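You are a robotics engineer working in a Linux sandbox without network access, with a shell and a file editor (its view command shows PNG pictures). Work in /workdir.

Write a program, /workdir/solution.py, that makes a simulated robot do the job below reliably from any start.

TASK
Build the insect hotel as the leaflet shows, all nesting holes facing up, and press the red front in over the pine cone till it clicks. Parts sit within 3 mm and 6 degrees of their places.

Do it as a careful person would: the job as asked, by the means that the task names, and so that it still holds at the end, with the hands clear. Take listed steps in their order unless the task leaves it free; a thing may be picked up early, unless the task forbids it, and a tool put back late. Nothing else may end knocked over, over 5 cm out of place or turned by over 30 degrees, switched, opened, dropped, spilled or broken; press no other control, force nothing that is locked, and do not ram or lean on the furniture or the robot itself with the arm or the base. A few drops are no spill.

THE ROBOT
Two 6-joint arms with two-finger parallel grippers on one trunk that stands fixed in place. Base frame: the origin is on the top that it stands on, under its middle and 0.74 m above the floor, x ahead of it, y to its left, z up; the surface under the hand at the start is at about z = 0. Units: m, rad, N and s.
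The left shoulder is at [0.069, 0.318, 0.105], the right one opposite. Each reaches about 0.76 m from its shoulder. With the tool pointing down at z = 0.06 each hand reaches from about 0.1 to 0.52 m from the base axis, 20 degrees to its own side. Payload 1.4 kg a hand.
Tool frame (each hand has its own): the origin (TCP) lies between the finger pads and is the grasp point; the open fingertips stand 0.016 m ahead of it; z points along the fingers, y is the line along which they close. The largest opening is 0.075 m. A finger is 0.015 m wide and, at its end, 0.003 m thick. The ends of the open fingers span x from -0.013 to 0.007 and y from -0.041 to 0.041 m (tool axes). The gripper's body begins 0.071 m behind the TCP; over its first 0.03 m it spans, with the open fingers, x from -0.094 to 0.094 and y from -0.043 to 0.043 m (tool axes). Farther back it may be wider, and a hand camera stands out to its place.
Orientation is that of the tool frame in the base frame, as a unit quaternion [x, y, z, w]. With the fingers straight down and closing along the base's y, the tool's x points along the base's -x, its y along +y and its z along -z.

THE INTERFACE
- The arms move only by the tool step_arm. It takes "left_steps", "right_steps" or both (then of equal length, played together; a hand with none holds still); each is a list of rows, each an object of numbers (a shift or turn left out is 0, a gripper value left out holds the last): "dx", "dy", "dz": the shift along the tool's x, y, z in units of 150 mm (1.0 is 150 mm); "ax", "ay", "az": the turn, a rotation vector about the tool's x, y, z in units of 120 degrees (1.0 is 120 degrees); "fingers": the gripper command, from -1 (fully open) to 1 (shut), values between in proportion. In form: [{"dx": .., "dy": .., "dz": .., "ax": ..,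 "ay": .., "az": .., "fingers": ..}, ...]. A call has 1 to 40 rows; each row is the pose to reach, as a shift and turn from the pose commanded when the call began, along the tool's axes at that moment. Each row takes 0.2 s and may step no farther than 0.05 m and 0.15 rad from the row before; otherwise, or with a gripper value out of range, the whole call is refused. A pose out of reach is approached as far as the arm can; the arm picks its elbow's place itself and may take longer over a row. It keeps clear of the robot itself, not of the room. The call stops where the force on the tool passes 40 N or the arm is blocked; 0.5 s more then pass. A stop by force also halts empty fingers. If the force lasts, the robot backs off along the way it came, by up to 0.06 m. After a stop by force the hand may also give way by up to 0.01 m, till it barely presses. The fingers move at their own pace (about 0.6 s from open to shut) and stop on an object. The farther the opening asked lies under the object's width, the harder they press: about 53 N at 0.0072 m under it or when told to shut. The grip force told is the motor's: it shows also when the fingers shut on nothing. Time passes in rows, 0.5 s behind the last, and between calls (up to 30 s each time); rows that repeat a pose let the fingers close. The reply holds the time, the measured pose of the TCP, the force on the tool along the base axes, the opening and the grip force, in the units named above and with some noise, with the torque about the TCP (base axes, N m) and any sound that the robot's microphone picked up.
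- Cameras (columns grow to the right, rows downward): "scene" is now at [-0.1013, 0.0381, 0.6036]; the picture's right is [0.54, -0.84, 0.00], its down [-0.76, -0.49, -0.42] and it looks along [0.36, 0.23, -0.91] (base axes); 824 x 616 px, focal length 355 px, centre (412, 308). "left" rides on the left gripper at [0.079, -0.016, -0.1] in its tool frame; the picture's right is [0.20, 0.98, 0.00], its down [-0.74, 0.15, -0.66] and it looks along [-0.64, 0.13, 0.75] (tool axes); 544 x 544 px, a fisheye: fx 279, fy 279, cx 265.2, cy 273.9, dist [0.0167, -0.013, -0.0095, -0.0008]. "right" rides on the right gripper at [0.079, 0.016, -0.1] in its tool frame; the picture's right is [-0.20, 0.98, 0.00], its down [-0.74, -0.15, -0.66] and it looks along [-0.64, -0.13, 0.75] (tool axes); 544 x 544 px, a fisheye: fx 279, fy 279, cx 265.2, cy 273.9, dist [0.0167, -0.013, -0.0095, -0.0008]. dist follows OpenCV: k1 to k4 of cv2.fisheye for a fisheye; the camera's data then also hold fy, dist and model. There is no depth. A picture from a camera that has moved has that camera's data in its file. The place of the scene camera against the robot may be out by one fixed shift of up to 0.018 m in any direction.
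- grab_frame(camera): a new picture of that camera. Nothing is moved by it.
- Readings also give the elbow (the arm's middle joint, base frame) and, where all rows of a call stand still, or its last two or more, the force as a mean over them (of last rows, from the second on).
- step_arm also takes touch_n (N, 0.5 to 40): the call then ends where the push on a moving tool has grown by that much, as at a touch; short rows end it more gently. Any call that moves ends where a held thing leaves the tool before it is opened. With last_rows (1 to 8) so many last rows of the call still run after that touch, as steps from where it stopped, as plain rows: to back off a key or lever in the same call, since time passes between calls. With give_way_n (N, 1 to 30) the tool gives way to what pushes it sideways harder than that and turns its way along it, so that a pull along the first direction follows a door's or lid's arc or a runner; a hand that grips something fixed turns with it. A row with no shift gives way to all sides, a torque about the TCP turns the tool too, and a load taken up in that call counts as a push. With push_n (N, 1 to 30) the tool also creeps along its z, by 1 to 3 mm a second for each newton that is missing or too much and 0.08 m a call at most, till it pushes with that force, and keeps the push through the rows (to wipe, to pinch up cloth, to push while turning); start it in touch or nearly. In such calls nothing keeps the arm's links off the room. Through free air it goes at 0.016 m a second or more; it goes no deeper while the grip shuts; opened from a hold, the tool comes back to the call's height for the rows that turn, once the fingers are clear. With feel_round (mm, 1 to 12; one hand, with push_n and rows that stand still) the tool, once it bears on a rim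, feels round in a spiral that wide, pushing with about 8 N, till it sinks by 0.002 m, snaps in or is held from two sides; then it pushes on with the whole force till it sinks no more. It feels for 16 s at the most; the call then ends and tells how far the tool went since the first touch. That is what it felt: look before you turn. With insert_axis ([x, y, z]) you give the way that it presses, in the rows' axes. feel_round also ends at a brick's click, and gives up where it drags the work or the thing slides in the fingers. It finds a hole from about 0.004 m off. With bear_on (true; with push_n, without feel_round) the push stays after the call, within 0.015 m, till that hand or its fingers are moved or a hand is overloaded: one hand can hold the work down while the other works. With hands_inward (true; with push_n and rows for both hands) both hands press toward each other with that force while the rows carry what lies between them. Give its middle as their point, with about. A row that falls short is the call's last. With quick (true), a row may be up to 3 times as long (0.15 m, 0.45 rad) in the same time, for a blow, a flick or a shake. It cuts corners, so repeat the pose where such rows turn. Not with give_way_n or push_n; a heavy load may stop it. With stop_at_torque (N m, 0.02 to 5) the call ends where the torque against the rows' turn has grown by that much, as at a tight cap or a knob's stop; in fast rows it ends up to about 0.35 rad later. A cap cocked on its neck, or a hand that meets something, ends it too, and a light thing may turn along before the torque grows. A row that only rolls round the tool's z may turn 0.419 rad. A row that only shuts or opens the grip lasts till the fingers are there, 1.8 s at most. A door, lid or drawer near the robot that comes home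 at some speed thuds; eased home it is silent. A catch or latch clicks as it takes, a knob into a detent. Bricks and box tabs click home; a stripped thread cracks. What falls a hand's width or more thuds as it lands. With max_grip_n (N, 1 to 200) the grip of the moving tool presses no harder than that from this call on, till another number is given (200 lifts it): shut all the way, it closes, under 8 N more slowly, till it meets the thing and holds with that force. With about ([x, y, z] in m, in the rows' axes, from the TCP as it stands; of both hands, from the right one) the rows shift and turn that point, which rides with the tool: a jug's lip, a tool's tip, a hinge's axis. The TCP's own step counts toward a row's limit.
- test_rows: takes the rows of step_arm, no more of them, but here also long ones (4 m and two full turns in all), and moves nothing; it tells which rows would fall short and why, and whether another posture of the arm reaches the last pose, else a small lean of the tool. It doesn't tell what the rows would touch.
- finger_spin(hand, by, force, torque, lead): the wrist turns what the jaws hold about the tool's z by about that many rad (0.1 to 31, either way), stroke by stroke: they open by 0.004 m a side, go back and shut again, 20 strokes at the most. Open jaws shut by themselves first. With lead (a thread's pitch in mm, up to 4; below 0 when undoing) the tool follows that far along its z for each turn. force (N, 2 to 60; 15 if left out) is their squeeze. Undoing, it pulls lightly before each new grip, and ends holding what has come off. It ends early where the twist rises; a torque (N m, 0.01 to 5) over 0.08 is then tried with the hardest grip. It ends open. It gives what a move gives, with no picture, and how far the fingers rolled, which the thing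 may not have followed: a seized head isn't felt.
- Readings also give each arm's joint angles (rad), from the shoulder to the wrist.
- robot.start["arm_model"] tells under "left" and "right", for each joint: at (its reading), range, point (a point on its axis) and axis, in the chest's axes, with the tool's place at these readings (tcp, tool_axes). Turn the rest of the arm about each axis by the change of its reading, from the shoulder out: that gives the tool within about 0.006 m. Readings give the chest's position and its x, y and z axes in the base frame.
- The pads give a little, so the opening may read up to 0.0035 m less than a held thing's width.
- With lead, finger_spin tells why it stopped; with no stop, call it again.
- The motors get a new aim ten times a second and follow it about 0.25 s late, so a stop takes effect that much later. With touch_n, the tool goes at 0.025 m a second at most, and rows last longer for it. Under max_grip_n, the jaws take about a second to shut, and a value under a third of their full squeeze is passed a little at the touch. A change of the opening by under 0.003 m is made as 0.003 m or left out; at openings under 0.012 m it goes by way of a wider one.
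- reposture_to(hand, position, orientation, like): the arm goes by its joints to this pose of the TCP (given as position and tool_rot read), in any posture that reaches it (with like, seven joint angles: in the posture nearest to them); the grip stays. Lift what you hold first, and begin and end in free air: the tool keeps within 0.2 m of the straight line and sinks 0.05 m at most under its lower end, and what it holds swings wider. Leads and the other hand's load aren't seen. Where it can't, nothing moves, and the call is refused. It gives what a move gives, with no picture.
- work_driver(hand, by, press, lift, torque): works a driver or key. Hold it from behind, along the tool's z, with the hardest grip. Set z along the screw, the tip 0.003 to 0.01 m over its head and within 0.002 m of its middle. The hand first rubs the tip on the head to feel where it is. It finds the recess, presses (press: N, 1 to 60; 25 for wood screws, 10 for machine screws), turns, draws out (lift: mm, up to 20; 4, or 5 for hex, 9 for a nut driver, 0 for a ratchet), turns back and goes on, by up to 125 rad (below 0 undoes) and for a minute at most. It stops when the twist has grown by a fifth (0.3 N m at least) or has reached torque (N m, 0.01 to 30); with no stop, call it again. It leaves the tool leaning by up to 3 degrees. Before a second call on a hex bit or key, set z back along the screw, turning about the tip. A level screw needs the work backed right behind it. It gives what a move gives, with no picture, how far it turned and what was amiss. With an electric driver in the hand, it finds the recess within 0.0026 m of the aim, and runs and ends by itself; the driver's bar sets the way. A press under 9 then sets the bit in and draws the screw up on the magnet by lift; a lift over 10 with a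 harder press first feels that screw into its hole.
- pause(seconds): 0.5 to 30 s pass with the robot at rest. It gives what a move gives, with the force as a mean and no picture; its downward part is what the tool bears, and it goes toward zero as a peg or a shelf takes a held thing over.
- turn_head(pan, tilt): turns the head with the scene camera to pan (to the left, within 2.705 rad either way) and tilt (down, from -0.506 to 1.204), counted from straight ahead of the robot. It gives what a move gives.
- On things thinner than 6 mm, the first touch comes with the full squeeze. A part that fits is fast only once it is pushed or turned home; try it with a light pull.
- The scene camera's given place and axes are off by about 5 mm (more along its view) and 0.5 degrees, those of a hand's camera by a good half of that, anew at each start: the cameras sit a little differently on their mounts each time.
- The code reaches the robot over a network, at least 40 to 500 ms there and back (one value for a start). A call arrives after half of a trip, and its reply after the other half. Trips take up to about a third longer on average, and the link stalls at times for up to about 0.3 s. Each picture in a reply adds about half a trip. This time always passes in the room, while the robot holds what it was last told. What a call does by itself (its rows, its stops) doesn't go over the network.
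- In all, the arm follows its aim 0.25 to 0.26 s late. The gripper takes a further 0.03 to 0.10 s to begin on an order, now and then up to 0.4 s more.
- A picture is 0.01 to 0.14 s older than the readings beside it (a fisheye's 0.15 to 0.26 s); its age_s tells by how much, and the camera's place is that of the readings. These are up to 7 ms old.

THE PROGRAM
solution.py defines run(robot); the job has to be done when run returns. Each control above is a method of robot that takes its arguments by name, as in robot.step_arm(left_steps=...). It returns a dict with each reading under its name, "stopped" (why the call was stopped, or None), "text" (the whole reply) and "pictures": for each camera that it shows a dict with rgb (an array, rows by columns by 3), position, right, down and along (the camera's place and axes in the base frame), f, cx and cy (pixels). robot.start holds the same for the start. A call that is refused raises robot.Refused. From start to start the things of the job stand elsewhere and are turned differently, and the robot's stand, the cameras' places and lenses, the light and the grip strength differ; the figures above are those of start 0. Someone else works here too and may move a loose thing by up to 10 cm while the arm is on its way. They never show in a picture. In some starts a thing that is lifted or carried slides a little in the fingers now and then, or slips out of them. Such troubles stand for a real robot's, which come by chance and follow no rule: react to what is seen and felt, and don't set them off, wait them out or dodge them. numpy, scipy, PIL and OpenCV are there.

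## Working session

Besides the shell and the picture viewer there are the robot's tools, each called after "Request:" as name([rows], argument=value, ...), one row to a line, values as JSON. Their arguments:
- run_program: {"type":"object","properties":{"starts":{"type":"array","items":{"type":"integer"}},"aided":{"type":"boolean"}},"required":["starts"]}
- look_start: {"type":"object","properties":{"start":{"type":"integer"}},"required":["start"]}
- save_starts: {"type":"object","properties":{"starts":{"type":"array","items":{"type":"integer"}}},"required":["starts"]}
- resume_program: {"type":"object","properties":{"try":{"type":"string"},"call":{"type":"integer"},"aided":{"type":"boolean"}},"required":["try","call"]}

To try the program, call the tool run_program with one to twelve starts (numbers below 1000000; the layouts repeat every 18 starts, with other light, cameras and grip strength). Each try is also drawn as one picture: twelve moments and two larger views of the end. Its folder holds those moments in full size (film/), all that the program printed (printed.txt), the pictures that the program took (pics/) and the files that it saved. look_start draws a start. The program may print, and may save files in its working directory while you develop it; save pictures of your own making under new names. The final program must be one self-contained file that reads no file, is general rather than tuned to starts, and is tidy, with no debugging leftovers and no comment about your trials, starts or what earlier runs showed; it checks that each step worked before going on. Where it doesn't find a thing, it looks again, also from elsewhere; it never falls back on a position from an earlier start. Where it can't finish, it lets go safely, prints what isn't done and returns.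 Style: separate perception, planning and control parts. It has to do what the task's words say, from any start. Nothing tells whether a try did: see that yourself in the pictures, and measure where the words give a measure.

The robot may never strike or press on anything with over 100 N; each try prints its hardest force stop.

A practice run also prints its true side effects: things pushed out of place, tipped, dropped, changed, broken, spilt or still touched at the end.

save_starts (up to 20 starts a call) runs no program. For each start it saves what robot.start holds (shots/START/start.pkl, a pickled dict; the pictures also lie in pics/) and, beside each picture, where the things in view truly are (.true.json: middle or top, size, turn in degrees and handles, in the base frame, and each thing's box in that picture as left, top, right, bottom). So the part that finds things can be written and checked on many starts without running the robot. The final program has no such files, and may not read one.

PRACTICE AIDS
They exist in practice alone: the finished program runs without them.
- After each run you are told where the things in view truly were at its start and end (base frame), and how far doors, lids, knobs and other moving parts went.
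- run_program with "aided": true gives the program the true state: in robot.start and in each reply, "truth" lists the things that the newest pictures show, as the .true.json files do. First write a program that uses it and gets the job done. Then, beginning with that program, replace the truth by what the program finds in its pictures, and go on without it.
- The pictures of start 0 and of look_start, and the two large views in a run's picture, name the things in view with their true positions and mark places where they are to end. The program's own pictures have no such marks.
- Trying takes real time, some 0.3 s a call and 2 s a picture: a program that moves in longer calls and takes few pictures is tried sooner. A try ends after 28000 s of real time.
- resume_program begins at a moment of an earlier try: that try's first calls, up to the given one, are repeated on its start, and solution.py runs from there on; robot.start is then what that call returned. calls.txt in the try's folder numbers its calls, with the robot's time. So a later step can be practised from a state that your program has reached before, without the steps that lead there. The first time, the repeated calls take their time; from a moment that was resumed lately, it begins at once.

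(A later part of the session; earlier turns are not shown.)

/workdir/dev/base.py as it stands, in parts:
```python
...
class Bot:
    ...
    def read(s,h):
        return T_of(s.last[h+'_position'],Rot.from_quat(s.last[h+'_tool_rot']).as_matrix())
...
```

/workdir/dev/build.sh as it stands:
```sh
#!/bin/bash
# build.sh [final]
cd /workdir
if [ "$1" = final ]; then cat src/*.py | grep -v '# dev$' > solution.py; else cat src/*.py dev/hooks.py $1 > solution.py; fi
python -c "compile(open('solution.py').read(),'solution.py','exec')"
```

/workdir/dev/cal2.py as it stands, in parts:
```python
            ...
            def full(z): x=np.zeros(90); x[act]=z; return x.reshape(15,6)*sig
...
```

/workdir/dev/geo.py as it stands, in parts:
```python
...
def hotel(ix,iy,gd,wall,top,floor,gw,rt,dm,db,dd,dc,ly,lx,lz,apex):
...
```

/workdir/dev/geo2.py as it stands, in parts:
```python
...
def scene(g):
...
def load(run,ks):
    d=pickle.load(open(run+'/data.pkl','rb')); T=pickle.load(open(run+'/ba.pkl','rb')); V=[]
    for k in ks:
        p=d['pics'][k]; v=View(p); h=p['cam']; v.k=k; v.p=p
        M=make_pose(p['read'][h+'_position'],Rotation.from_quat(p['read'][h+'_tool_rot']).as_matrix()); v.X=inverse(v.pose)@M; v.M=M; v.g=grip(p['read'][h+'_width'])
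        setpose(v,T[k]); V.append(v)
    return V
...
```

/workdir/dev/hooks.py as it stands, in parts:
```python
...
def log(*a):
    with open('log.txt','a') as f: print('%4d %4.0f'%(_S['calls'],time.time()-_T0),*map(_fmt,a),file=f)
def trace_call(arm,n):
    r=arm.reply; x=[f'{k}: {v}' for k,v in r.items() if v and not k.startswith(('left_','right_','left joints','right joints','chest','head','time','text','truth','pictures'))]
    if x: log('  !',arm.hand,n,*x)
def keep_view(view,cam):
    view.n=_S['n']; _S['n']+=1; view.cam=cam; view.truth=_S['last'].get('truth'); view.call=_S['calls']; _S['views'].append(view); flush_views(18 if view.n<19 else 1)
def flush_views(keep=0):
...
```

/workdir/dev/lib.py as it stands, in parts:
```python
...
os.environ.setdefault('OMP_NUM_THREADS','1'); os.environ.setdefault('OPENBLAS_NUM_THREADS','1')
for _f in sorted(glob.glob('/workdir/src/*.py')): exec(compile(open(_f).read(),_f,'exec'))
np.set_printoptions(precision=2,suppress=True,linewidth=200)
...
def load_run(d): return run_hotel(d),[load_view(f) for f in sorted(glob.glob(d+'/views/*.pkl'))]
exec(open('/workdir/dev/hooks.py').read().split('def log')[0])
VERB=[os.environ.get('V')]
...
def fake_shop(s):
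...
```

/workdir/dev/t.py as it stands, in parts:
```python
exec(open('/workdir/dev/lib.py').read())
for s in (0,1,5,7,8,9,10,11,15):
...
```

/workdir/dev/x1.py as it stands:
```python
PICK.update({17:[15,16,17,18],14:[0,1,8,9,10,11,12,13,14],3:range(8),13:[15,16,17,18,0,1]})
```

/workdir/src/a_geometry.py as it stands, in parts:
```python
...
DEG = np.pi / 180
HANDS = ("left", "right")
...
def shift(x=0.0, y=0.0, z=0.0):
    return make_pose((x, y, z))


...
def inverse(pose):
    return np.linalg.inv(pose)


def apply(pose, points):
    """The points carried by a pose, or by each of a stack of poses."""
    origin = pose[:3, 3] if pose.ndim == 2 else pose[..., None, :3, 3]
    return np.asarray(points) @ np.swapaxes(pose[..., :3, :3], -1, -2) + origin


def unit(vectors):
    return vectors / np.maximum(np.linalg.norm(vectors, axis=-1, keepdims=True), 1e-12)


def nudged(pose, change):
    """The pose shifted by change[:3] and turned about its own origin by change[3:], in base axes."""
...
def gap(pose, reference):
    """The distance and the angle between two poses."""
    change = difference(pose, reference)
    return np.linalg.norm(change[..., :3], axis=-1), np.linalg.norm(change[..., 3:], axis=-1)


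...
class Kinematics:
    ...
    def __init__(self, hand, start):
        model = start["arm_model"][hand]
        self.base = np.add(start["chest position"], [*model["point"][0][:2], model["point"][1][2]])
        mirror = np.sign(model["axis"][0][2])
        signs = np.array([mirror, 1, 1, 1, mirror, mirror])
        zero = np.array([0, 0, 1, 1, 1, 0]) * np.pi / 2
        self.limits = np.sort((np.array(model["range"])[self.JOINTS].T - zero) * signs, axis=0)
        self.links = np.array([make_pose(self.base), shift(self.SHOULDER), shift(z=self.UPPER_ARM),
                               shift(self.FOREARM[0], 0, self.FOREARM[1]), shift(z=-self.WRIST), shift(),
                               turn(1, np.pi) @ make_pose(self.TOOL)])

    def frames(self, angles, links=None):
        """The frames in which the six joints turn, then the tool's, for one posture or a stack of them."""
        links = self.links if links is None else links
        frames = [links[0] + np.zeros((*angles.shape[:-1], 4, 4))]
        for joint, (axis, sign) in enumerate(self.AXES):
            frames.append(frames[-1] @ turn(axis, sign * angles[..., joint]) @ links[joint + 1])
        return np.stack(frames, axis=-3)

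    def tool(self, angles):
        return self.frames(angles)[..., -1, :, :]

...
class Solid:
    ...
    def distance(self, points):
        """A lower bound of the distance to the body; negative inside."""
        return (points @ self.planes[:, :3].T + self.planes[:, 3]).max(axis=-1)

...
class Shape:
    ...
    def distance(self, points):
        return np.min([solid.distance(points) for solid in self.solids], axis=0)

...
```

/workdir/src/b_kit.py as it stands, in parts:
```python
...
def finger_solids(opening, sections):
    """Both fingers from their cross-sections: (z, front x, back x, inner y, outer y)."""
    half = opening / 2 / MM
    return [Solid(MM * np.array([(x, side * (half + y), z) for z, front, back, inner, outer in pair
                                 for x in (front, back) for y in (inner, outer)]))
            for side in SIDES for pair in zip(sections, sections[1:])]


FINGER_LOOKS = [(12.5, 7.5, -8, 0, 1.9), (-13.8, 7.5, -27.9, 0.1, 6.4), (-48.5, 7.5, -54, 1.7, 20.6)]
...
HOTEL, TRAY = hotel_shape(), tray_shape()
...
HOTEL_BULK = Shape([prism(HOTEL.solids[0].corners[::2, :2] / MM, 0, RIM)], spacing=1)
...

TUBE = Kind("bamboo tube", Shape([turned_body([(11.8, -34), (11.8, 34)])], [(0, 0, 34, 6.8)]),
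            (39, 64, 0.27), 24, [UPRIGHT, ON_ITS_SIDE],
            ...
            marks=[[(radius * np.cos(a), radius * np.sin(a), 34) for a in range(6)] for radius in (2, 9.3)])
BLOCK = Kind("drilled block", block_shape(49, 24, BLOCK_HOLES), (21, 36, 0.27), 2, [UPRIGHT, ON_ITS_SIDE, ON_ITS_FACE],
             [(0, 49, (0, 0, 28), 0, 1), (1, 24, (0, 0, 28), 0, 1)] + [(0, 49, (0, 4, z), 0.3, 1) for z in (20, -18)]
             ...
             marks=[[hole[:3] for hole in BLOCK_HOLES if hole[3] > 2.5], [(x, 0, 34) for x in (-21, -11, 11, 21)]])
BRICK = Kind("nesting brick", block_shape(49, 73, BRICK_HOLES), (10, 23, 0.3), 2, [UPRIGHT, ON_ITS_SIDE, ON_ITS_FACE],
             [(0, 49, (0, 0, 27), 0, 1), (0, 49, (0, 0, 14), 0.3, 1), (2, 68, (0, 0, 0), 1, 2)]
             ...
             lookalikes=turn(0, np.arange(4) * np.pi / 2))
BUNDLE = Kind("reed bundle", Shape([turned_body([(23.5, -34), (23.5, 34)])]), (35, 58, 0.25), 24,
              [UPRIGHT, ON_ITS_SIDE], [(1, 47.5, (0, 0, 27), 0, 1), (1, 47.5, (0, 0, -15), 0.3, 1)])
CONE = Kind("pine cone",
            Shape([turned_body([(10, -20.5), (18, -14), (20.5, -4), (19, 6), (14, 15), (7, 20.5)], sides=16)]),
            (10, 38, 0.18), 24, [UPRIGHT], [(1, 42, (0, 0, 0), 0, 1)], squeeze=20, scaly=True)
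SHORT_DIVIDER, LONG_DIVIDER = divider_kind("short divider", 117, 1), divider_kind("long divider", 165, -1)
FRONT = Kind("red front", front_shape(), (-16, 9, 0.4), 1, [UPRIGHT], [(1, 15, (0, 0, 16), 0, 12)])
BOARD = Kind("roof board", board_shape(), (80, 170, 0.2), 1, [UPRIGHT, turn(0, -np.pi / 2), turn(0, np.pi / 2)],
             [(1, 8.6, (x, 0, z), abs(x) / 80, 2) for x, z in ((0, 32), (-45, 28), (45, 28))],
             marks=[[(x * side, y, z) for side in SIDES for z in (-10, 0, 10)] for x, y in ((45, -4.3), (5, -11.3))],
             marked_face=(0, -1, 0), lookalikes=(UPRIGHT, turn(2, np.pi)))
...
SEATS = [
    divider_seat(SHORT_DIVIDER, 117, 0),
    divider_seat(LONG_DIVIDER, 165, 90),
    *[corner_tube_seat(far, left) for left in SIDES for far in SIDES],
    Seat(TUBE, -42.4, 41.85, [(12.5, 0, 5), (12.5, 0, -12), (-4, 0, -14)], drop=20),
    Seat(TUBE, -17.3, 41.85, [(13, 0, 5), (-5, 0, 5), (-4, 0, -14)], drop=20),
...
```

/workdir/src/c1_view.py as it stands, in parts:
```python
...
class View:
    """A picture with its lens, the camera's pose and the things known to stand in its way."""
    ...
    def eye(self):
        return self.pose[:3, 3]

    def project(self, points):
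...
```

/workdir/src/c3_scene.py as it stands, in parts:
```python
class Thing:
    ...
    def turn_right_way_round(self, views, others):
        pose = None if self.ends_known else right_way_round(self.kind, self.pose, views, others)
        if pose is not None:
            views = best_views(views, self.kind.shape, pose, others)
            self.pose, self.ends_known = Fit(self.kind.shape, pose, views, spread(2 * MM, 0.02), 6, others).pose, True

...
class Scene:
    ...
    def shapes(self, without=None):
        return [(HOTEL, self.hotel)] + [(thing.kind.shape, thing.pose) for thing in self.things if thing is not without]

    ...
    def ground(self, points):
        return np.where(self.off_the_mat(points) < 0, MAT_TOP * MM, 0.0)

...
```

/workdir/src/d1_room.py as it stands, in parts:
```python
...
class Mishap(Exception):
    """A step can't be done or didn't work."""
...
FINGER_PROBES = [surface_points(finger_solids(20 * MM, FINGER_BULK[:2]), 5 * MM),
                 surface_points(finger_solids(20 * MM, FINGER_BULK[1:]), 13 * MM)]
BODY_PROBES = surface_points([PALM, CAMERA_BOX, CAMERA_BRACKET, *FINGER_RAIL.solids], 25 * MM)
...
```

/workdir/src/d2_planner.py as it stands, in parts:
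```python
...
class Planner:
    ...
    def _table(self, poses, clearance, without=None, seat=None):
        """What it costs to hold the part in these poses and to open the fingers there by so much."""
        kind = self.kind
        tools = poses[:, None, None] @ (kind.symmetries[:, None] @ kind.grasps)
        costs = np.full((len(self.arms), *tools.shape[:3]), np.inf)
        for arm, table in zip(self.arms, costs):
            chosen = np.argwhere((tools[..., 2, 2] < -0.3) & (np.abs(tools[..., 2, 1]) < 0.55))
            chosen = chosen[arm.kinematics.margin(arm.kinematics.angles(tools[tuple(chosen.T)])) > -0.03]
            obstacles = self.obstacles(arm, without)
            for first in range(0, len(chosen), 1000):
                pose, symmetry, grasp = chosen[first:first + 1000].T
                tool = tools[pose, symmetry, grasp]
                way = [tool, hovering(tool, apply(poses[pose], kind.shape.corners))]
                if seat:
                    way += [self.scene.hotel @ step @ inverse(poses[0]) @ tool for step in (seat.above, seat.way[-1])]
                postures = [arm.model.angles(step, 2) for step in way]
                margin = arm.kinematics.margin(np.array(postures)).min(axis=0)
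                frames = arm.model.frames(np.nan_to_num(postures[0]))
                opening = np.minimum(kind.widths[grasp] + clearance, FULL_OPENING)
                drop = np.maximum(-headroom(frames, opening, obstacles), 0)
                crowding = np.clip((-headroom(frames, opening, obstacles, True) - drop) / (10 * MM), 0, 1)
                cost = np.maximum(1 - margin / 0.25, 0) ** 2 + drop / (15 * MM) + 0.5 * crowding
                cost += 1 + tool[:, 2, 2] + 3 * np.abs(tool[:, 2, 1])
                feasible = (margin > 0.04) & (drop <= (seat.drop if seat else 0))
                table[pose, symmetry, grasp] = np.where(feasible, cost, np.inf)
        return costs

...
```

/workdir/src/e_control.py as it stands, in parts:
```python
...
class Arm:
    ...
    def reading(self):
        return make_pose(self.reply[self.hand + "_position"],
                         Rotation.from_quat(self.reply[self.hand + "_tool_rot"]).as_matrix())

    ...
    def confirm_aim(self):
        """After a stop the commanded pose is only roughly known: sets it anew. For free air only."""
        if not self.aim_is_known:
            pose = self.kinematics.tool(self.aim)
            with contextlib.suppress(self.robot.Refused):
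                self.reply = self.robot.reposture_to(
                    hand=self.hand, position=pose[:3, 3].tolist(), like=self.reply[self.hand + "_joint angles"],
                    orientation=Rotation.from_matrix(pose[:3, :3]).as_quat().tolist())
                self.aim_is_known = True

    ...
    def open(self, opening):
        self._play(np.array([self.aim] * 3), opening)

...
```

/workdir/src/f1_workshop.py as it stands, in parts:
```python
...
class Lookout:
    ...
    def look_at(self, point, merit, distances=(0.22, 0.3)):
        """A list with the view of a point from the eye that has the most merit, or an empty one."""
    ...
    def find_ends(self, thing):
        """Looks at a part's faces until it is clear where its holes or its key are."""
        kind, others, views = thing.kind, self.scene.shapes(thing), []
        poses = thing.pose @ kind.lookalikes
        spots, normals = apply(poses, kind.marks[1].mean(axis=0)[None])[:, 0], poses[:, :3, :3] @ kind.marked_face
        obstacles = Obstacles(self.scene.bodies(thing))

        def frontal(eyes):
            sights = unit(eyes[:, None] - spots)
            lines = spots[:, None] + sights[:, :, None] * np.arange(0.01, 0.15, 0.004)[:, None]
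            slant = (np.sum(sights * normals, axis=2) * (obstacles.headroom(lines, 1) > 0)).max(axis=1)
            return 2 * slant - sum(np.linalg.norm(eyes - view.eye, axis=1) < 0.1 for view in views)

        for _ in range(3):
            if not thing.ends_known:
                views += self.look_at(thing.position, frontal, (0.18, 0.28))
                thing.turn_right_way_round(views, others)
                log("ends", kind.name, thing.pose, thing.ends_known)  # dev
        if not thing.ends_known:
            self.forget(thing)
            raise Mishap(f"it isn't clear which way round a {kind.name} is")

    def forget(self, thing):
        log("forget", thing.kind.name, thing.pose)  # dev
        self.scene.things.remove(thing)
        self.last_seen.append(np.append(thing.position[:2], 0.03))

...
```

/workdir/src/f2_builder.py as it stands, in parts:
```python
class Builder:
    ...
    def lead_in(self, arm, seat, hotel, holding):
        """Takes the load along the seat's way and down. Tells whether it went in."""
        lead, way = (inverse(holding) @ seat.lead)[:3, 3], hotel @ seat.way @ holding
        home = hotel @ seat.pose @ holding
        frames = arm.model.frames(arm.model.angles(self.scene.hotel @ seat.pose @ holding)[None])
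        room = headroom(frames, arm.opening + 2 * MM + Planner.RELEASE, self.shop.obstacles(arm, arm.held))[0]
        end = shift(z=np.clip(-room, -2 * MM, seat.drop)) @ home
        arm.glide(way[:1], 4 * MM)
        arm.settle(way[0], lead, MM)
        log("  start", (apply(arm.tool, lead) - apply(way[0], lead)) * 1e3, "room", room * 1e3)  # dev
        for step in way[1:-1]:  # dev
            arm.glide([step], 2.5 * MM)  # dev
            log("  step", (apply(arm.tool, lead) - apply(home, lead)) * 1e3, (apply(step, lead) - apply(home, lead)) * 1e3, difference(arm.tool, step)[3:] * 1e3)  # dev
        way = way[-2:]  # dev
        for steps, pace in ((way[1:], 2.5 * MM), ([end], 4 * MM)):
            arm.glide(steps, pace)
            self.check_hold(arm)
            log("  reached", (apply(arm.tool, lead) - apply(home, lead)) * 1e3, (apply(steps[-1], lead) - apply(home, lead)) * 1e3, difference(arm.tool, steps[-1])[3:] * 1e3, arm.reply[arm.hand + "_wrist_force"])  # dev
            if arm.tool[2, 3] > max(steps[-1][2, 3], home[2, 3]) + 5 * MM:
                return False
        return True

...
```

```bash
cd /workdir && python - <<'E'
p='/workdir/src/f1_workshop.py'; s=open(p).read()
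s=s.replace('''        kind, others, views = thing.kind, self.scene.shapes(thing), []
''','''        if thing.ends_known:
            return
        kind, others, views = thing.kind, self.scene.shapes(thing), []
''')
s=s.replace('''        for _ in range(3):
            if not thing.ends_known:
                views += self.look_at(thing.position, frontal, (0.18, 0.28))
                thing.turn_right_way_round(views, others)
                log("ends", kind.name, thing.pose, thing.ends_known)  # dev
        if not thing.ends_known:
            self.forget(thing)
            raise Mishap(f"it isn't clear which way round a {kind.name} is")
''','''        for _ in range(3):
            views += self.look_at(thing.position, frontal, (0.18, 0.28))
            thing.turn_right_way_round(views, others)
            log("ends", kind.name, thing.pose, thing.ends_known)  # dev
            if thing.ends_known:
                return
        self.forget(thing)
        raise Mishap(f"it isn't clear which way round a {kind.name} is")
''')
open(p,'w').write(s)
import pickle
d=pickle.load(open('/workdir/shots/3/start.pkl','rb')); print({k:(v if k not in('pictures','arm_model','text') else '..') for k,v in d.items()}); print({k:v for k,v in d['pictures']['left'].items() if k!='rgb'})
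E
cat > dev/mock.py <<'E'
"""mock.py START [extra.py]: runs the dev build against a kinematic stand-in with a crude renderer."""
import sys,os,pickle,glob,shutil
S=int(sys.argv[1]); EXTRA=[os.path.abspath(a) for a in sys.argv[2:]]
exec(open('/workdir/dev/lib.py').read())
COL={'bamboo tube':(170,150,70),'drilled block':(165,120,75),'nesting brick':(190,110,80),'reed bundle':(150,130,70),'pine cone':(80,55,35),'short divider':(200,170,120),'long divider':(200,170,120),'red front':(150,35,30),'roof board':(40,95,50)}
WOOD=(200,170,115)
class Mock:
    class Refused(Exception): pass
    def __init__(s,n):
        shop=fake_shop(n); s.sc=shop.scene; s.start=shop.robot.start; s.K={a.hand:a.kinematics for a in shop.arms}; s.mount={a.hand:a.model.mount for a in shop.arms}
        s.T={a.hand:a.reading for a in shop.arms}; s.w={h:.075 for h in HANDS}; s.held={h:None for h in HANDS}; s.rays={}; s.n=0; s.hook=None
    def reply(s,**k):
        r={'stopped':None,'text':''}
        for h in HANDS: r.update({h+'_position':s.T[h][:3,3].tolist(),h+'_tool_rot':Rotation.from_matrix(s.T[h][:3,:3]).as_quat().tolist(),h+'_width':s.w[h],h+'_wrist_force':[0,0,0],h+'_joint angles':[0]*7})
        return {**r,**k}
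    def reposture_to(s,**k): return s.reply()
    def turn_head(s,**k): return s.reply()
    def pause(s,**k): return s.reply()
    def release(s,h):
        th=s.held[h][0]; s.held[h]=None; sc=s.sc; loc=inverse(sc.hotel)@th.pose
        if HOTEL_BULK.distance(np.append(loc[:2,3],.03))<.012: th.pose[2,3]=[x for x in SEATS if x.kind is th.kind][0].pose[2,3]; th.seat=1
        else: th.pose[2,3]+=sc.ground(th.position)-apply(th.pose,th.kind.shape.corners)[:,2].min()
    def step_arm(s,**k):
        s.n+=1; extra={}
        for h in HANDS:
            rows=k.get(h+'_steps') or []; T0=s.T[h]; assert len(rows)<=40
            for r in rows:
                T=T0@nudged(np.eye(4),[r[a]*f for a,f in zip(('dx','dy','dz','ax','ay','az'),[.15]*3+[120*DEG]*3)]); d,a=gap(T,s.T[h])
                if d>.0501 or a>.1501: raise s.Refused('row too long %s %s'%(d,a))
                s.T[h]=T
                if s.held[h]:
                    th=s.held[h][0]; th.pose=T@s.held[h][1]
                    if th.kind is FRONT and th.pose[2,3]<.055 and abs(th.pose[1,3]-s.sc.hotel[1,3])<.03: extra['sounds']=['a click']
                if 'fingers' in r:
                    w=(1-r['fingers'])*.0375
                    if s.held[h] and w>s.w[h]: s.release(h)
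                    if not s.held[h]:
                        for th in s.sc.things:
                            ys=np.arange(-s.w[h]/2,s.w[h]/2,.0002); ins=ys[th.kind.shape.distance(apply(inverse(th.pose)@T,np.array([[-.001,y,.008] for y in ys]).reshape(-1,3)))<0]
                            if len(ins) and np.ptp(ins)>w: w=np.ptp(ins); s.held[h]=(th,shift(y=-ins.mean())@inverse(T)@th.pose)
                        s.w[h]=w
                pts=apply(T,np.vstack([BODY_PROBES]+[p+np.sign(p[:,1:2])*[0,s.w[h]/2-.01,0] for p in FINGER_PROBES]))
                for sh,p in s.sc.shapes(s.held[h] and s.held[h][0]):
                    if np.linalg.norm(p[:3,3]-T[:3,3])<.3 and not (s.held[h] and s.held[h][0].kind is FRONT):
                        dd=sh.distance(apply(inverse(p),pts)).min()
                        if dd<-.0015: G['log']('HIT',h,p,dd*1e3)
            if rows and s.hook: s.hook(s,h)
        return s.reply(**extra)
    def grab_frame(s,camera):
        pic=dict(s.start['pictures'][camera]); sc=s.sc
        if camera!='scene': P=s.T[camera]@s.mount[camera]; pic.update(position=P[:3,3],right=P[:3,0],down=P[:3,1],along=P[:3,2])
        v=View(pic); H,W=v.rgb.shape[:2]
        if camera not in s.rays:
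            u=(np.dstack(np.meshgrid(np.arange(W),np.arange(H)))-v.centre)/v.focal
            if v.fisheye is None: s.rays[camera]=np.dstack([u,np.ones((H,W))]).astype(np.float32)
            else:
                r=np.linalg.norm(u,axis=2).clip(1e-9); a=np.linspace(0,1.4,500); a=np.interp(r,a*np.polyval([*v.fisheye[::-1],1],a*a),a); s.rays[camera]=np.dstack([u*(np.sin(a)/r)[...,None],np.cos(a)]).astype(np.float32)
        R=s.rays[camera]; img=np.full((H,W,3),180,np.float32); Z=np.full((H,W),9,np.float32)
        items=[(x,sc.jig,(60,62,68) if i==0 else WOOD,()) for i,x in enumerate(TRAY.solids)]+[(x,sc.hotel,WOOD,()) for x in HOTEL.solids]
        items+=[(x,th.pose,WOOD if i==1 and th.kind in(BOARD,FRONT) else (30,8,8) if i>1 and th.kind is FRONT else COL[th.kind.name],th.kind.shape.holes) for th in sc.things for i,x in enumerate(th.kind.shape.solids)]
        items+=[(x,s.T[h],(35,35,38),()) for h in HANDS for x in finger_solids(s.w[h],FINGER_LOOKS)]
        for so,P,c,holes in items:
            cs=apply(P,so.corners); cs=(cs[:,None]+cs[::1+len(cs)//12]).reshape(-1,3)/2; px=v.project(cs); (x0,y0),(x1,y1)=(px.min(0)-8).clip(0).astype(int),(px.max(0)+8).clip(0).astype(int)
            r=R[y0:y1,x0:x1]
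            if not r.size: continue
            M=inverse(P)@v.pose; st=(so.planes[:,:3]@M[:3,3]+so.planes[:,3]).astype(np.float32); sl=r@(so.planes[:,:3]@M[:3,:3]).T.astype(np.float32)
            with np.errstate(all='ignore'): t=-st/sl
            te=np.where(sl<0,t,-1); f=te.argmax(2); te=te.max(2); hit=(te>0)&(te<np.where(sl>=0,t,9).min(2))&(te<Z[y0:y1,x0:x1])
            sh=(.68+.32*(so.planes[:,:3]@P[:3,:3].T@unit(np.array([-.35,.2,1]))))[f[hit]]; q=M[:3,3]+te[hit][:,None]*(r[hit]@M[:3,:3].T)
            for ho in holes: sh[(np.linalg.norm(q[:,:2]-ho[:2],axis=1)<ho[3])&(q[:,2]>ho[2]-2e-4)]=.15
            img[y0:y1,x0:x1][hit]=sh[:,None]*c; Z[y0:y1,x0:x1][hit]=te[hit]
        pic['rgb']=(cv2.GaussianBlur(img,(0,0),.7)+np.random.normal(0,2,img.shape)).clip(0,255).astype(np.uint8)
        return s.reply(pictures={camera:pic})
robot=Mock(S%18); D='/tmp/mock/m_start%d'%S; shutil.rmtree(D,ignore_errors=True); os.makedirs(D); os.chdir(D); G={'MOCK':robot,'M':globals()}
for f in sorted(glob.glob('/workdir/src/*.py'))+['/workdir/dev/hooks.py']+EXTRA: exec(compile(open(f).read(),f,'exec'),G)
if not os.environ.get('KEEP'): G['flush_views']=lambda keep=0:G['_S']['views'].clear()
G['run'](robot); bad=[]
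for i,seat in enumerate(SEATS):
    d=min(np.linalg.norm((robot.sc.hotel@seat.pose)[:3,3]-t.position)+.05*(1-t.pose[2,2]) for t in robot.sc.things if t.kind is seat.kind)
    if d>.003: bad.append((i,round(d*1e3)))
L=open('log.txt').read(); print('mock',S,'calls',G['_S']['calls'],'cpu %d'%time.process_time(),'bad',bad,'mishaps',L.count('MISHAP'),'hits',L.count('HIT'))
E
(timeout 570 python dev/mock.py 3 2>&1 | tail -8) & (timeout 570 python dev/mock.py 17 dev/x1.py 2>&1 | tail -8); wait; grep -h "MISHAP\|GIVEN\|HIT" /tmp/mock/*/log.txt | head -20
```

```text
{'stopped': None, 'text': '..', 'time': 0.0, 'left_position': [0.3967, 0.297, 0.1149], 'left_tool_rot': [-0.001, 1.0, -0.001, -0.013], 'left_wrist_force': [-0.9, -0.2, -0.1], 'left_moment': [0.02, -0.01, 0.02], 'left_width': 0.075, 'left_grip_force': 0.0, 'left_joint angles': [0.007, 0.45, 0.0, 1.316, 1.401, 1.569, 0.007], 'left_elbow': [0.195, 0.2991, 0.3431], 'right_position': [0.397, -0.2969, 0.1222], 'right_tool_rot': [0.001, 1.0, 0.002, -0.016], 'right_wrist_force': [-0.1, 0.2, 0.4], 'right_moment': [0.0, 0.01, -0.01], 'right_width': 0.075, 'right_grip_force': 0.0, 'right_joint angles': [0.007, 0.459, 0.0, 1.276, 1.438, 1.567, 0.007], 'right_elbow': [0.1969, -0.2991, 0.342], 'chest position': [-0.0, 0.0001, 0.105], 'chest axes': [[1.0, 0.0, 0.0], [0.0, 1.0, 0.0], [0.0, 0.0, 1.0]], 'head pan, tilt': [0.129, 1.1], 'pictures': '..', 'arm_model': '..'}
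{'position': array([0.3203, 0.2811, 0.2177]), 'right': array([-0.2031,  0.9792,  0.0029]), 'down': array([0.7556, 0.1549, 0.6365]), 'along': array([ 0.6227,  0.1316, -0.7713]), 'f': 279.0, 'cx': 265.2, 'cy': 273.9, 'fy': 279.0, 'dist': array([ 0.0167, -0.013 , -0.0095, -0.0008]), 'model': 'fisheye', 'age_s': 0.173}
    self.travel(arm, arm.rest)
    ~~~~~~~~~~~^^^^^^^^^^^^^^^
  File "/workdir/src/f1_workshop.py", line 31, in travel
    if not arm.swing(Router(arm, self.obstacles(arm, arm.held)).route(arm.angles, posture), opening):
                     ~~~~~~~~~~~~~~~~~~~~~~~~~~~~~~~~~~~~~~~~~~~~~~~~^^^^^^^^^^^^^^^^^^^^^
  File "/workdir/src/d1_room.py", line 76, in route
    raise Mishap("no free way for the arm")
Mishap: no free way for the arm
    self.travel(arm, arm.rest)
    ~~~~~~~~~~~^^^^^^^^^^^^^^^
  File "/workdir/src/f1_workshop.py", line 31, in travel
    if not arm.swing(Router(arm, self.obstacles(arm, arm.held)).route(arm.angles, posture), opening):
                     ~~~~~~~~~~~~~~~~~~~~~~~~~~~~~~~~~~~~~~~~~~~~~~~~^^^^^^^^^^^^^^^^^^^^^
  File "/workdir/src/d1_room.py", line 76, in route
    raise Mishap("no free way for the arm")
Mishap: no free way for the arm
 101   32 HIT left <295.0 20.0 0.0 yaw0.0 lean0.0,0.0> -3.69
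 101   32 HIT left <287.4 135.6 37.2 yaw7.1 lean24.3,-30.0> -2.28
 101   32 HIT left <389.2 20.2 40.5 yaw-2.0 lean0.9,0.3> -2.92
 101   32 HIT left <295.0 20.0 0.0 yaw0.0 lean0.0,0.0> -3.69
 101   32 HIT left <287.4 135.6 37.2 yaw7.1 lean24.3,-30.0> -2.28
 101   32 HIT left <389.2 20.2 40.5 yaw-2.0 lean0.9,0.3> -2.92
 101   32 HIT left <295.0 20.0 0.0 yaw0.0 lean0.0,0.0> -3.69
 101   32 HIT left <287.4 135.6 37.2 yaw7.1 lean24.3,-30.0> -2.28
 101   32 HIT left <389.2 20.2 40.5 yaw-2.0 lean0.9,0.3> -2.92
 101   32 MISHAP a pose is out of reach
 101   32 MISHAP no free way for the arm
 101   33 MISHAP no free way for the arm
 101   33 MISHAP no free way for the arm
 101   33 MISHAP no free way for the arm
 101   33 MISHAP no free way for the arm
 101   33 GIVEN UP red front no free way for the arm
 101   34 MISHAP it isn't clear which way round a roof board is
 101   34 MISHAP no free way for the arm
 101   34 MISHAP no free way for the arm
 101   34 MISHAP no free way for the arm
```

```bash
cd /workdir; grep -v "examined\|marks\|bearings" /tmp/mock/m_start17/log.txt | uniq | cut -c1-200 | sed -n 1,75p; grep -v "examined\|marks\|bearings\|thing\|step" /tmp/mock/m_start3/log.txt | grep -B14 -m1 "MISHAP\|HIT" | cut -c1-200
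```

```text
   7    1 hotel <294.3 20.1 0.0 yaw-0.0 lean0.0,0.0>
  23    7 mount <79.0 -16.4 -100.7 yaw78.3 lean-40.0,7.7> [-0.68 0.40 -0.11 1.19 0.30 -0.36 -0.02 0.07 -0.03 0.85 0.09 -0.19 0.05 0.07 -0.14 -0.40 -0.59 -0.48 0.22 0.07 0.11 -1.04 0.71 0.04 -0.06 0.07
  41   13 mount <78.4 16.7 -100.5 yaw101.9 lean-40.0,-7.7> [-0.63 0.58 -0.43 1.45 0.11 -0.19 -0.19 0.01 -0.11 0.18 -0.94 -0.09 -0.12 0.01 0.03 0.51 0.79 -0.16 0.28 0.01 0.03 -0.52 1.07 -0.94 0.05 0.01
  60   28 survey 25 missing []
  60   28   thing red front <409.0 320.0 16.0 yaw-0.1 lean-0.1,-0.2> True
  60   28   thing roof board <399.8 -270.4 50.5 yaw-0.2 lean-0.0,0.1> False
  60   28   thing roof board <399.9 -335.5 50.4 yaw-0.0 lean-0.0,0.4> False
  60   28   thing nesting brick <225.3 -304.1 45.0 yaw67.2 lean0.3,0.0> True
  60   28   thing long divider <399.3 -205.1 37.4 yaw-0.2 lean0.1,0.1> True
  60   28   thing short divider <399.7 -144.7 37.3 yaw-0.2 lean-0.0,-0.4> True
  60   28   thing reed bundle <384.1 190.6 46.5 yaw10.1 lean-0.3,0.1> True
  60   28   thing bamboo tube <148.6 37.9 34.1 yaw11.5 lean-0.0,0.3> True
  60   28   thing bamboo tube <352.3 308.7 48.1 yaw7.3 lean-0.6,-0.6> True
  60   28   thing bamboo tube <304.2 250.7 46.3 yaw0.6 lean-0.4,-0.2> True
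  60   29   thing bamboo tube <479.9 252.7 46.4 yaw11.4 lean-1.8,-0.9> True
  60   29   thing bamboo tube <152.0 304.3 34.6 yaw-2.8 lean0.2,0.1> True
  60   29   thing bamboo tube <303.9 369.2 46.5 yaw12.3 lean-0.7,0.2> True
  60   29   thing bamboo tube <216.9 413.2 46.2 yaw6.8 lean-0.5,0.3> True
  60   29   thing bamboo tube <149.3 374.5 34.4 yaw-6.4 lean-0.7,-0.1> True
  60   29   thing drilled block <281.3 -146.8 45.8 yaw6.8 lean0.0,-0.1> True
  60   29   thing drilled block <156.9 -65.2 34.4 yaw67.8 lean-0.5,0.4> True
  60   29   thing drilled block <150.7 -211.6 33.8 yaw111.6 lean-0.5,0.1> True
  60   29   thing pine cone <463.7 167.4 32.2 yaw0.4 lean-0.0,-0.0> True
  60   30 plan pine cone 1.89 [1.75 1.75]
  60   30 LEG pine cone left <463.7 167.4 32.2 yaw0.4 lean-0.0,-0.0> grasp <458.8 167.4 38.6 yaw-179.6 lean30.0,0.2 DOWN> to None
  62   30 closely pine cone <464.0 166.9 31.8 yaw-0.2 lean0.0,-0.0> 0.911 1 [0.3 -0.5 -0.4 0.1 0.7 -10.0] 25
  65   30 at grasp [-0.00 0.00 -0.00] 
  66   30 shut 39.2 42 [-0.00 0.00 -0.00 -0.00 0.00 0.00]
  68   30 in hand 0.883 51 [-0.4 0.1 0.3 -1.1 -14.9 1.3] 27
  70   31 in hand 0.824 53 [1.23 -0.21 -1.06 -0.50 -2.33 1.77] 28
  70   31 hotel 0.748 413 [0.01 0.00 0.05 -1.05 -0.88 -0.75] 28
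  72   31   start [0.21 -0.14 0.34] room -17.4
  73   31   reached [0.2 -0.1 38.3] [-0.0 0.0 38.0] [-0.78 -1.13 0.10] [0, 0, 0]
  74   31   reached [0.2 -0.2 17.7] [0.0 0.0 17.4] [-0.77 -1.12 0.10] [0, 0, 0]
  77   31 hotel 0.788 475 [-0.03 -0.02 0.09 -0.79 -0.70 -1.13] 29
  77   31 SEATED pine cone 0.673 [0.7 0.2 1.6 -15.5 11.2 2.3]  29
  77   31 plan red front 0.272 [0.06 0.13]
  77   31 LEG red front left <409.0 320.0 16.0 yaw-0.1 lean-0.1,-0.2> grasp <409.0 324.8 38.4 yaw89.8 lean0.0,-29.8 DOWN> to None
  79   31 closely red front <409.2 319.6 16.0 yaw-0.1 lean-0.1,-0.2> 0.956 0.9 [0.20 -0.33 0.05 -0.27 0.37 0.90] 30
  82   32 at grasp [0.00 0.00 -0.00] 
  83   32 shut 14.2 15 [0.00 0.00 -0.00 0.00 -0.00 0.00]
  85   32 in hand 0.965 192 [-0.02 0.03 0.10 0.43 0.90 -0.13] 32
  87   32 in hand 0.961 193 [0.01 0.00 -0.01 0.12 0.08 -0.06] 33
  87   32 hotel 0.68 598 [-0.09 0.22 0.19 -0.04 -0.72 0.49] 33
  89   32   start [0.08 -0.16 0.33] room 11.9
  90   32   step [-3.9 -0.2 2.8] [-4.0 0.0 2.5] [-0.94 -0.58 -0.06]
  91   32   step [7.1 -0.2 2.8] [7.0 0.0 2.5] [-0.93 -0.58 -0.06]
  92   32   step [7.3 -0.2 2.4] [7.0 0.0 2.0] [-1.09 -1.31 -0.11]
  93   32   step [7.3 -0.2 1.4] [7.0 0.0 1.0] [-1.08 -1.42 -0.14]
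  94   32   reached [4.3 -0.2 -0.6] [4.0 0.0 -1.0] [-1.12 -1.52 -0.13] [0, 0, 0]
  95   32   reached [0.31 -0.24 -1.57] [0.00 0.00 -2.00] [-1.12 -1.52 -0.13] [0, 0, 0]
  96   32   ! left 5 sounds: ['a click']
  96   32   press 15 [-25.2 29.4 -49.5 168.4 142.4 12.6] 
  97   32   press 28 [-51.0 57.6 -83.6 315.9 264.2 13.7] 
  98   32   press 38 [-72.4 80.5 -103.8 430.0 357.2 8.2] 
  99   32   press 48 [-94.3 103.7 -118.9 544.0 449.6 -3.1] 
 101   32 HIT left <295.0 20.0 0.0 yaw0.0 lean0.0,0.0> -3.69
 101   32 HIT left <287.4 135.6 37.2 yaw7.1 lean24.3,-30.0> -2.28
 101   32 HIT left <389.2 20.2 40.5 yaw-2.0 lean0.9,0.3> -2.92
 101   32 HIT left <295.0 20.0 0.0 yaw0.0 lean0.0,0.0> -3.69
 101   32 HIT left <287.4 135.6 37.2 yaw7.1 lean24.3,-30.0> -2.28
 101   32 HIT left <389.2 20.2 40.5 yaw-2.0 lean0.9,0.3> -2.92
 101   32 HIT left <295.0 20.0 0.0 yaw0.0 lean0.0,0.0> -3.69
 101   32 HIT left <287.4 135.6 37.2 yaw7.1 lean24.3,-30.0> -2.28
 101   32 HIT left <389.2 20.2 40.5 yaw-2.0 lean0.9,0.3> -2.92
 101   32 MISHAP a pose is out of reach
 101   32 MISHAP no free way for the arm
 101   33 MISHAP no free way for the arm
 101   33 GIVEN UP red front no free way for the arm
 101   33 ends roof board <399.8 -270.4 50.5 yaw-0.2 lean-0.0,0.1> False
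 101   34 ends roof board <399.8 -270.4 50.5 yaw-0.2 lean-0.0,0.1> False
 101   34 forget roof board <399.8 -270.4 50.5 yaw-0.2 lean-0.0,0.1>
 101   34 MISHAP it isn't clear which way round a roof board is
 101   34 MISHAP no free way for the arm
 101   35 MISHAP no free way for the arm
 381   62 closely red front <408.6 318.9 15.6 yaw-0.0 lean-0.3,-0.4> 0.901 0.9 [-0.26 -0.55 -0.35 -0.79 -2.31 -0.95] 105
 384   62 at grasp [-0.00 -0.00 -0.00] 
 385   62 shut 14 15 [-0.00 -0.00 -0.00 -0.00 0.00 -0.00]
 387   63 in hand 0.939 249 [0.04 -0.03 0.06 0.90 0.35 -0.06] 107
 389   63 in hand 0.928 249 [0.02 -0.00 -0.02 0.85 0.58 -0.33] 108
 389   63 hotel 0.771 229 [-0.39 0.24 0.25 -0.00 0.11 -1.73] 108
 391   63   start [0.08 -0.11 0.31] room 12.6
 396   63   reached [4.3 -0.2 -0.6] [4.0 -0.0 -1.0] [-0.91 -1.48 -0.02] [0, 0, 0]
 397   63   reached [0.30 -0.19 -1.59] [0.00 0.00 -2.00] [-0.91 -1.47 -0.02] [0, 0, 0]
 398   63   ! left 5 sounds: ['a click']
 398   63   press 15 [-24.9 22.3 -46.4 131.7 146.8 2.3] 
 399   63   press 28 [-49.6 44.3 -79.5 246.1 273.9 2.9] 
 400   63   press 38 [-69.9 62.2 -100.2 334.2 371.4 2.4] 
 401   63   press 48 [-90.9 80.8 -116.8 422.4 469.0 1.2] 
 403   63 HIT left <295.0 20.0 0.0 yaw0.0 lean0.0,0.0> -5.19
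```

```bash
cd /workdir && python - <<'E'
p='/workdir/dev/mock.py'; s=open(p).read()
s=s.replace("s.rays={};","s.C=dict(s.T); s.rays={};").replace("T0=s.T[h]; assert","T0=s.C[h]; assert").replace("d,a=gap(T,s.T[h])","d,a=gap(T,s.C[h])")
s=s.replace('''                s.T[h]=T
                if s.held[h]:
                    th=s.held[h][0]; th.pose=T@s.held[h][1]
                    if th.kind is FRONT and th.pose[2,3]<.055 and abs(th.pose[1,3]-s.sc.hotel[1,3])<.03: extra['sounds']=['a click']
''','''                s.C[h]=T
                if s.held[h]:
                    th=s.held[h][0]; P=T@s.held[h][1]
                    if th.kind is FRONT and P[2,3]<.066 and abs(th.pose[1,3]-s.sc.hotel[1,3])<.03:
                        T=s.T[h]
                        if P[2,3]<.04: extra['sounds']=['a click']
                    else: th.pose=P
                s.T[h]=T
''')
open(p,'w').write(s)
p='/workdir/src/d2_planner.py'; s=open(p).read()
s=s.replace('''                feasible = (margin''','''                if seat and kind is FRONT:
                    cost += np.linalg.norm(frames[:, 3:5, :2, 3] - tool[:, None, :2, 3], axis=2).sum(axis=1) / 0.1
                feasible = (margin''')
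open(p,'w').write(s)
E
(timeout 570 python dev/mock.py 13 2>&1 | tail -8) & (timeout 570 python dev/mock.py 17 dev/x1.py 2>&1 | tail -8); wait; grep -h "MISHAP\|GIVEN\|HIT\|press\|ends" /tmp/mock/*1[37]/log.txt | head -30
```

```text
  File "/workdir/dev/hooks.py", line 28, in run
    try: _run(_Rec(robot))
         ~~~~^^^^^^^^^^^^^
  File "/workdir/src/f2_builder.py", line 169, in run
    views = shop.get_ready()
  File "/workdir/src/f1_workshop.py", line 50, in get_ready
    raise Mishap("the hotel's frame isn't to be seen")
Mishap: the hotel's frame isn't to be seen
mock 17 calls 183 cpu 42 bad [(0, 196), (1, 249), (2, 139), (3, 116), (4, 130), (5, 105), (6, 108), (7, 132), (8, 102), (9, 118), (10, 129), (11, 379), (12, 209), (13, 185), (14, 207)] mishaps 0 hits 0
  96   31   press 15 [0.00 0.00 0.00 0.00 0.00 0.00] 
  97   31   press 28 [0.00 0.00 0.00 0.00 0.00 0.00] 
  98   31   press 38 [0.00 0.00 0.00 0.00 0.00 0.00] 
  99   31   press 48 [0.00 0.00 0.00 0.00 0.00 0.00] 
 105   32 ends roof board <399.9 -270.4 50.5 yaw-0.2 lean-0.0,0.1> False
 107   32 ends roof board <399.7 -270.2 50.4 yaw-0.1 lean-0.1,0.2> True
 111   33 ends roof board <399.9 -335.5 49.7 yaw0.1 lean-0.2,0.0> True
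```

```bash
cd /workdir && sed -i 's/sh=(.68+.32\*(so.planes\[:,:3\]@P\[:3,:3\].T@unit(np.array(\[-.35,.2,1\]))))/sh=(.62+.45*(so.planes[:,:3]@P[:3,:3].T@unit(np.array([-.4,.25,1]))))/' dev/mock.py && dev/build.sh dev/x1.py
```

```text
(no output)
```

Request:
run_program(starts=[3,13,14,17], aided=true)

```text
start 3: the program ran to its end; ended at 640 s after 263 calls; force stops 0; side effects: none; picture: runs/013_start3/film.png
truly, at the start (base frame, m): short divider middle [0.4, -0.145, 0.038], turned 0.0 degrees; long divider middle [0.4, -0.205, 0.038], turned 0.0 degrees; bamboo tube middle [0.164, 0.316, 0.034], turned -5.0 degrees; bamboo tube middle [0.193, 0.013, 0.034], turned -16.0 degrees; bamboo tube middle [0.173, 0.107, 0.034], turned -147.0 degrees; bamboo tube middle [0.375, 0.435, 0.034], turned 80.0 degrees; bamboo tube middle [0.332, 0.417, 0.046], turned -77.0 degrees; bamboo tube middle [0.339, 0.249, 0.046], turned -88.0 degrees; bamboo tube middle [0.305, 0.19, 0.046], turned -100.0 degrees; drilled block middle [0.269, -0.129, 0.046], turned -5.0 degrees; drilled block middle [0.175, -0.068, 0.034], turned -159.0 degrees; drilled block middle [0.172, -0.143, 0.034], turned -96.0 degrees; nesting brick middle [0.215, -0.27, 0.046], turned 56.0 degrees; reed bundle middle [0.385, 0.19, 0.046], turned -90.0 degrees; pine cone middle [0.469, 0.187, 0.033], turned 16.0 degrees; roof board middle [0.4, -0.274, 0.052], turned 0.0 degrees
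truly, at the end (base frame, m): short divider middle [0.295, 0.019, 0.046], turned -1.0 degrees; long divider middle [0.295, 0.019, 0.046], turned 89.0 degrees; bamboo tube middle [0.278, 0.063, 0.054], turned -2.0 degrees; bamboo tube middle [0.164, 0.316, 0.034], turned -5.0 degrees; bamboo tube middle [0.253, 0.038, 0.054], turned 7.0 degrees; bamboo tube middle [0.279, 0.086, 0.054], turned -176.0 degrees; bamboo tube middle [0.253, 0.061, 0.054], turned -76.0 degrees; bamboo tube middle [0.332, 0.417, 0.046], turned -77.0 degrees; bamboo tube middle [0.253, 0.086, 0.054], turned -131.0 degrees; bamboo tube middle [0.277, 0.038, 0.054], turned -58.0 degrees; drilled block middle [0.269, -0.129, 0.046], turned -5.0 degrees; drilled block middle [0.175, -0.068, 0.034], turned -159.0 degrees; drilled block middle [0.172, -0.143, 0.034], turned -96.0 degrees; nesting brick middle [0.215, -0.27, 0.046], turned 56.0 degrees; reed bundle middle [0.385, 0.19, 0.046], turned -90.0 degrees; pine cone middle [0.469, 0.187, 0.033], turned 16.0 degrees

start 13: the program ran to its end; ended at 668 s after 335 calls; force stops 1, the hardest at 53 N; side effects: none; picture: runs/013_start13/film.png
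truly, at the start (base frame, m): short divider middle [0.4, 0.055, 0.038], turned 0.0 degrees; long divider middle [0.4, -0.005, 0.038], turned 0.0 degrees; bamboo tube middle [0.168, 0.614, 0.034], turned 31.0 degrees; bamboo tube middle [0.177, 0.527, 0.034], turned 51.0 degrees; bamboo tube middle [0.173, 0.425, 0.034], turned 93.0 degrees; bamboo tube middle [0.187, 0.182, 0.034], turned 163.0 degrees; bamboo tube middle [0.35, 0.52, 0.046], turned -119.0 degrees; bamboo tube middle [0.486, 0.493, 0.046], turned -33.0 degrees; bamboo tube middle [0.305, 0.45, 0.046], turned -150.0 degrees; bamboo tube middle [0.305, 0.39, 0.046], turned -100.0 degrees; drilled block middle [0.156, -0.055, 0.034], turned -44.0 degrees; drilled block middle [0.181, 0.031, 0.034], turned 52.0 degrees; drilled block middle [0.247, 0.051, 0.046], turned -134.0 degrees; nesting brick middle [0.272, -0.168, 0.046], turned -167.0 degrees; reed bundle middle [0.389, 0.406, 0.046], turned -154.0 degrees; pine cone middle [0.458, 0.395, 0.033], turned -90.0 degrees
truly, at the end (base frame, m): short divider middle [0.294, 0.219, 0.046], turned 0.0 degrees; long divider middle [0.295, 0.22, 0.046], turned -90.0 degrees; bamboo tube middle [0.173, 0.425, 0.034], turned 93.0 degrees; bamboo tube middle [0.187, 0.182, 0.034], turned 163.0 degrees; bamboo tube middle [0.35, 0.52, 0.046], turned -119.0 degrees; bamboo tube middle [0.486, 0.493, 0.046], turned -33.0 degrees; bamboo tube middle [0.305, 0.45, 0.046], turned -150.0 degrees; bamboo tube middle [0.305, 0.39, 0.046], turned -100.0 degrees; drilled block middle [0.156, -0.055, 0.034], turned -44.0 degrees; drilled block middle [0.181, 0.031, 0.034], turned 52.0 degrees; drilled block middle [0.247, 0.051, 0.046], turned -134.0 degrees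; nesting brick middle [0.272, -0.168, 0.046], turned -167.0 degrees; reed bundle middle [0.389, 0.406, 0.046], turned -154.0 degrees; roof board middle [0.401, 0.273, 0.053], turned -45.0 degrees; roof board middle [0.401, 0.166, 0.053], turned -135.0 degrees; gable front middle [0.397, 0.219, 0.078], turned -90.0 degrees

start 14: the program ran to its end; ended at 827 s after 382 calls; force stops 0; side effects: none; picture: runs/013_start14/film.png
truly, at the start (base frame, m): short divider middle [0.4, -0.145, 0.038], turned 0.0 degrees; long divider middle [0.4, -0.205, 0.038], turned 0.0 degrees; bamboo tube middle [0.168, 0.341, 0.034], turned -52.0 degrees; bamboo tube middle [0.217, 0.408, 0.046], turned 146.0 degrees; bamboo tube middle [0.179, 0.031, 0.034], turned -179.0 degrees; bamboo tube middle [0.186, 0.189, 0.034], turned -173.0 degrees; bamboo tube middle [0.305, 0.37, 0.046], turned 110.0 degrees; bamboo tube middle [0.292, 0.459, 0.012], turned 2.0 degrees; bamboo tube middle [0.354, 0.271, 0.046], turned 11.0 degrees; bamboo tube middle [0.305, 0.19, 0.046], turned -100.0 degrees; drilled block middle [0.283, -0.253, 0.046], turned -176.0 degrees; drilled block middle [0.16, 0.112, 0.034], turned -136.0 degrees; drilled block middle [0.177, -0.131, 0.034], turned -48.0 degrees; nesting brick middle [0.261, -0.354, 0.046], turned -174.0 degrees; reed bundle middle [0.385, 0.19, 0.046], turned -90.0 degrees; pine cone middle [0.448, 0.189, 0.033], turned 158.0 degrees
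truly, at the end (base frame, m): short divider middle [0.4, -0.167, 0.031], turned 1.0 degrees; long divider middle [0.295, 0.02, 0.046], turned 90.0 degrees; bamboo tube middle [0.168, 0.341, 0.034], turned -52.0 degrees; bamboo tube middle [0.217, 0.408, 0.046], turned 146.0 degrees; bamboo tube middle [0.312, -0.047, 0.054], turned -143.0 degrees; bamboo tube middle [0.186, 0.189, 0.034], turned -173.0 degrees; bamboo tube middle [0.305, 0.37, 0.046], turned 110.0 degrees; bamboo tube middle [0.292, 0.459, 0.012], turned 2.0 degrees; bamboo tube middle [0.354, 0.271, 0.046], turned 11.0 degrees; bamboo tube middle [0.336, -0.046, 0.054], turned -98.0 degrees; drilled block middle [0.265, -0.023, 0.054], turned -90.0 degrees; drilled block middle [0.265, 0.002, 0.054], turned -90.0 degrees; drilled block middle [0.265, -0.047, 0.054], turned -90.0 degrees; nesting brick middle [0.325, 0.062, 0.054], turned -90.0 degrees; reed bundle middle [0.326, -0.008, 0.054], turned -130.0 degrees; pine cone middle [0.448, 0.189, 0.033], turned 158.0 degrees

start 17: the program ran to its end; ended at 944 s after 452 calls; force stops 1, the hardest at 44 N; side effects: none; picture: runs/013_start17/film.png
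truly, at the start (base frame, m): short divider middle [0.4, -0.145, 0.038], turned 0.0 degrees; long divider middle [0.4, -0.205, 0.038], turned 0.0 degrees; bamboo tube middle [0.217, 0.414, 0.046], turned 28.0 degrees; bamboo tube middle [0.149, 0.038, 0.034], turned -76.0 degrees; bamboo tube middle [0.152, 0.304, 0.034], turned 122.0 degrees; bamboo tube middle [0.305, 0.37, 0.046], turned 110.0 degrees; bamboo tube middle [0.353, 0.309, 0.046], turned -16.0 degrees; bamboo tube middle [0.305, 0.25, 0.046], turned -150.0 degrees; bamboo tube middle [0.48, 0.252, 0.046], turned -99.0 degrees; drilled block middle [0.151, -0.212, 0.034], turned 22.0 degrees; drilled block middle [0.157, -0.066, 0.034], turned 158.0 degrees; drilled block middle [0.282, -0.147, 0.046], turned 96.0 degrees; nesting brick middle [0.227, -0.304, 0.046], turned -22.0 degrees; reed bundle middle [0.385, 0.19, 0.046], turned -90.0 degrees; pine cone middle [0.465, 0.168, 0.033], turned -97.0 degrees; roof board middle [0.4, -0.274, 0.052], turned 0.0 degrees
truly, at the end (base frame, m): short divider middle [0.4, -0.145, 0.038], turned 0.0 degrees; long divider middle [0.4, -0.205, 0.038], turned 0.0 degrees; bamboo tube middle [0.217, 0.414, 0.046], turned 28.0 degrees; bamboo tube middle [0.148, 0.375, 0.034], turned 70.0 degrees; bamboo tube middle [0.149, 0.038, 0.034], turned -76.0 degrees; bamboo tube middle [0.152, 0.304, 0.034], turned 122.0 degrees; bamboo tube middle [0.305, 0.37, 0.046], turned 110.0 degrees; bamboo tube middle [0.353, 0.309, 0.046], turned -16.0 degrees; bamboo tube middle [0.305, 0.25, 0.046], turned -150.0 degrees; bamboo tube middle [0.48, 0.252, 0.046], turned -99.0 degrees; drilled block middle [0.151, -0.212, 0.034], turned 22.0 degrees; drilled block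 middle [0.157, -0.066, 0.034], turned 158.0 degrees; drilled block middle [0.282, -0.147, 0.046], turned 96.0 degrees; nesting brick middle [0.227, -0.304, 0.046], turned -22.0 degrees; reed bundle middle [0.385, 0.19, 0.046], turned -90.0 degrees; pine cone middle [0.389, 0.02, 0.041], turned -92.0 degrees
```

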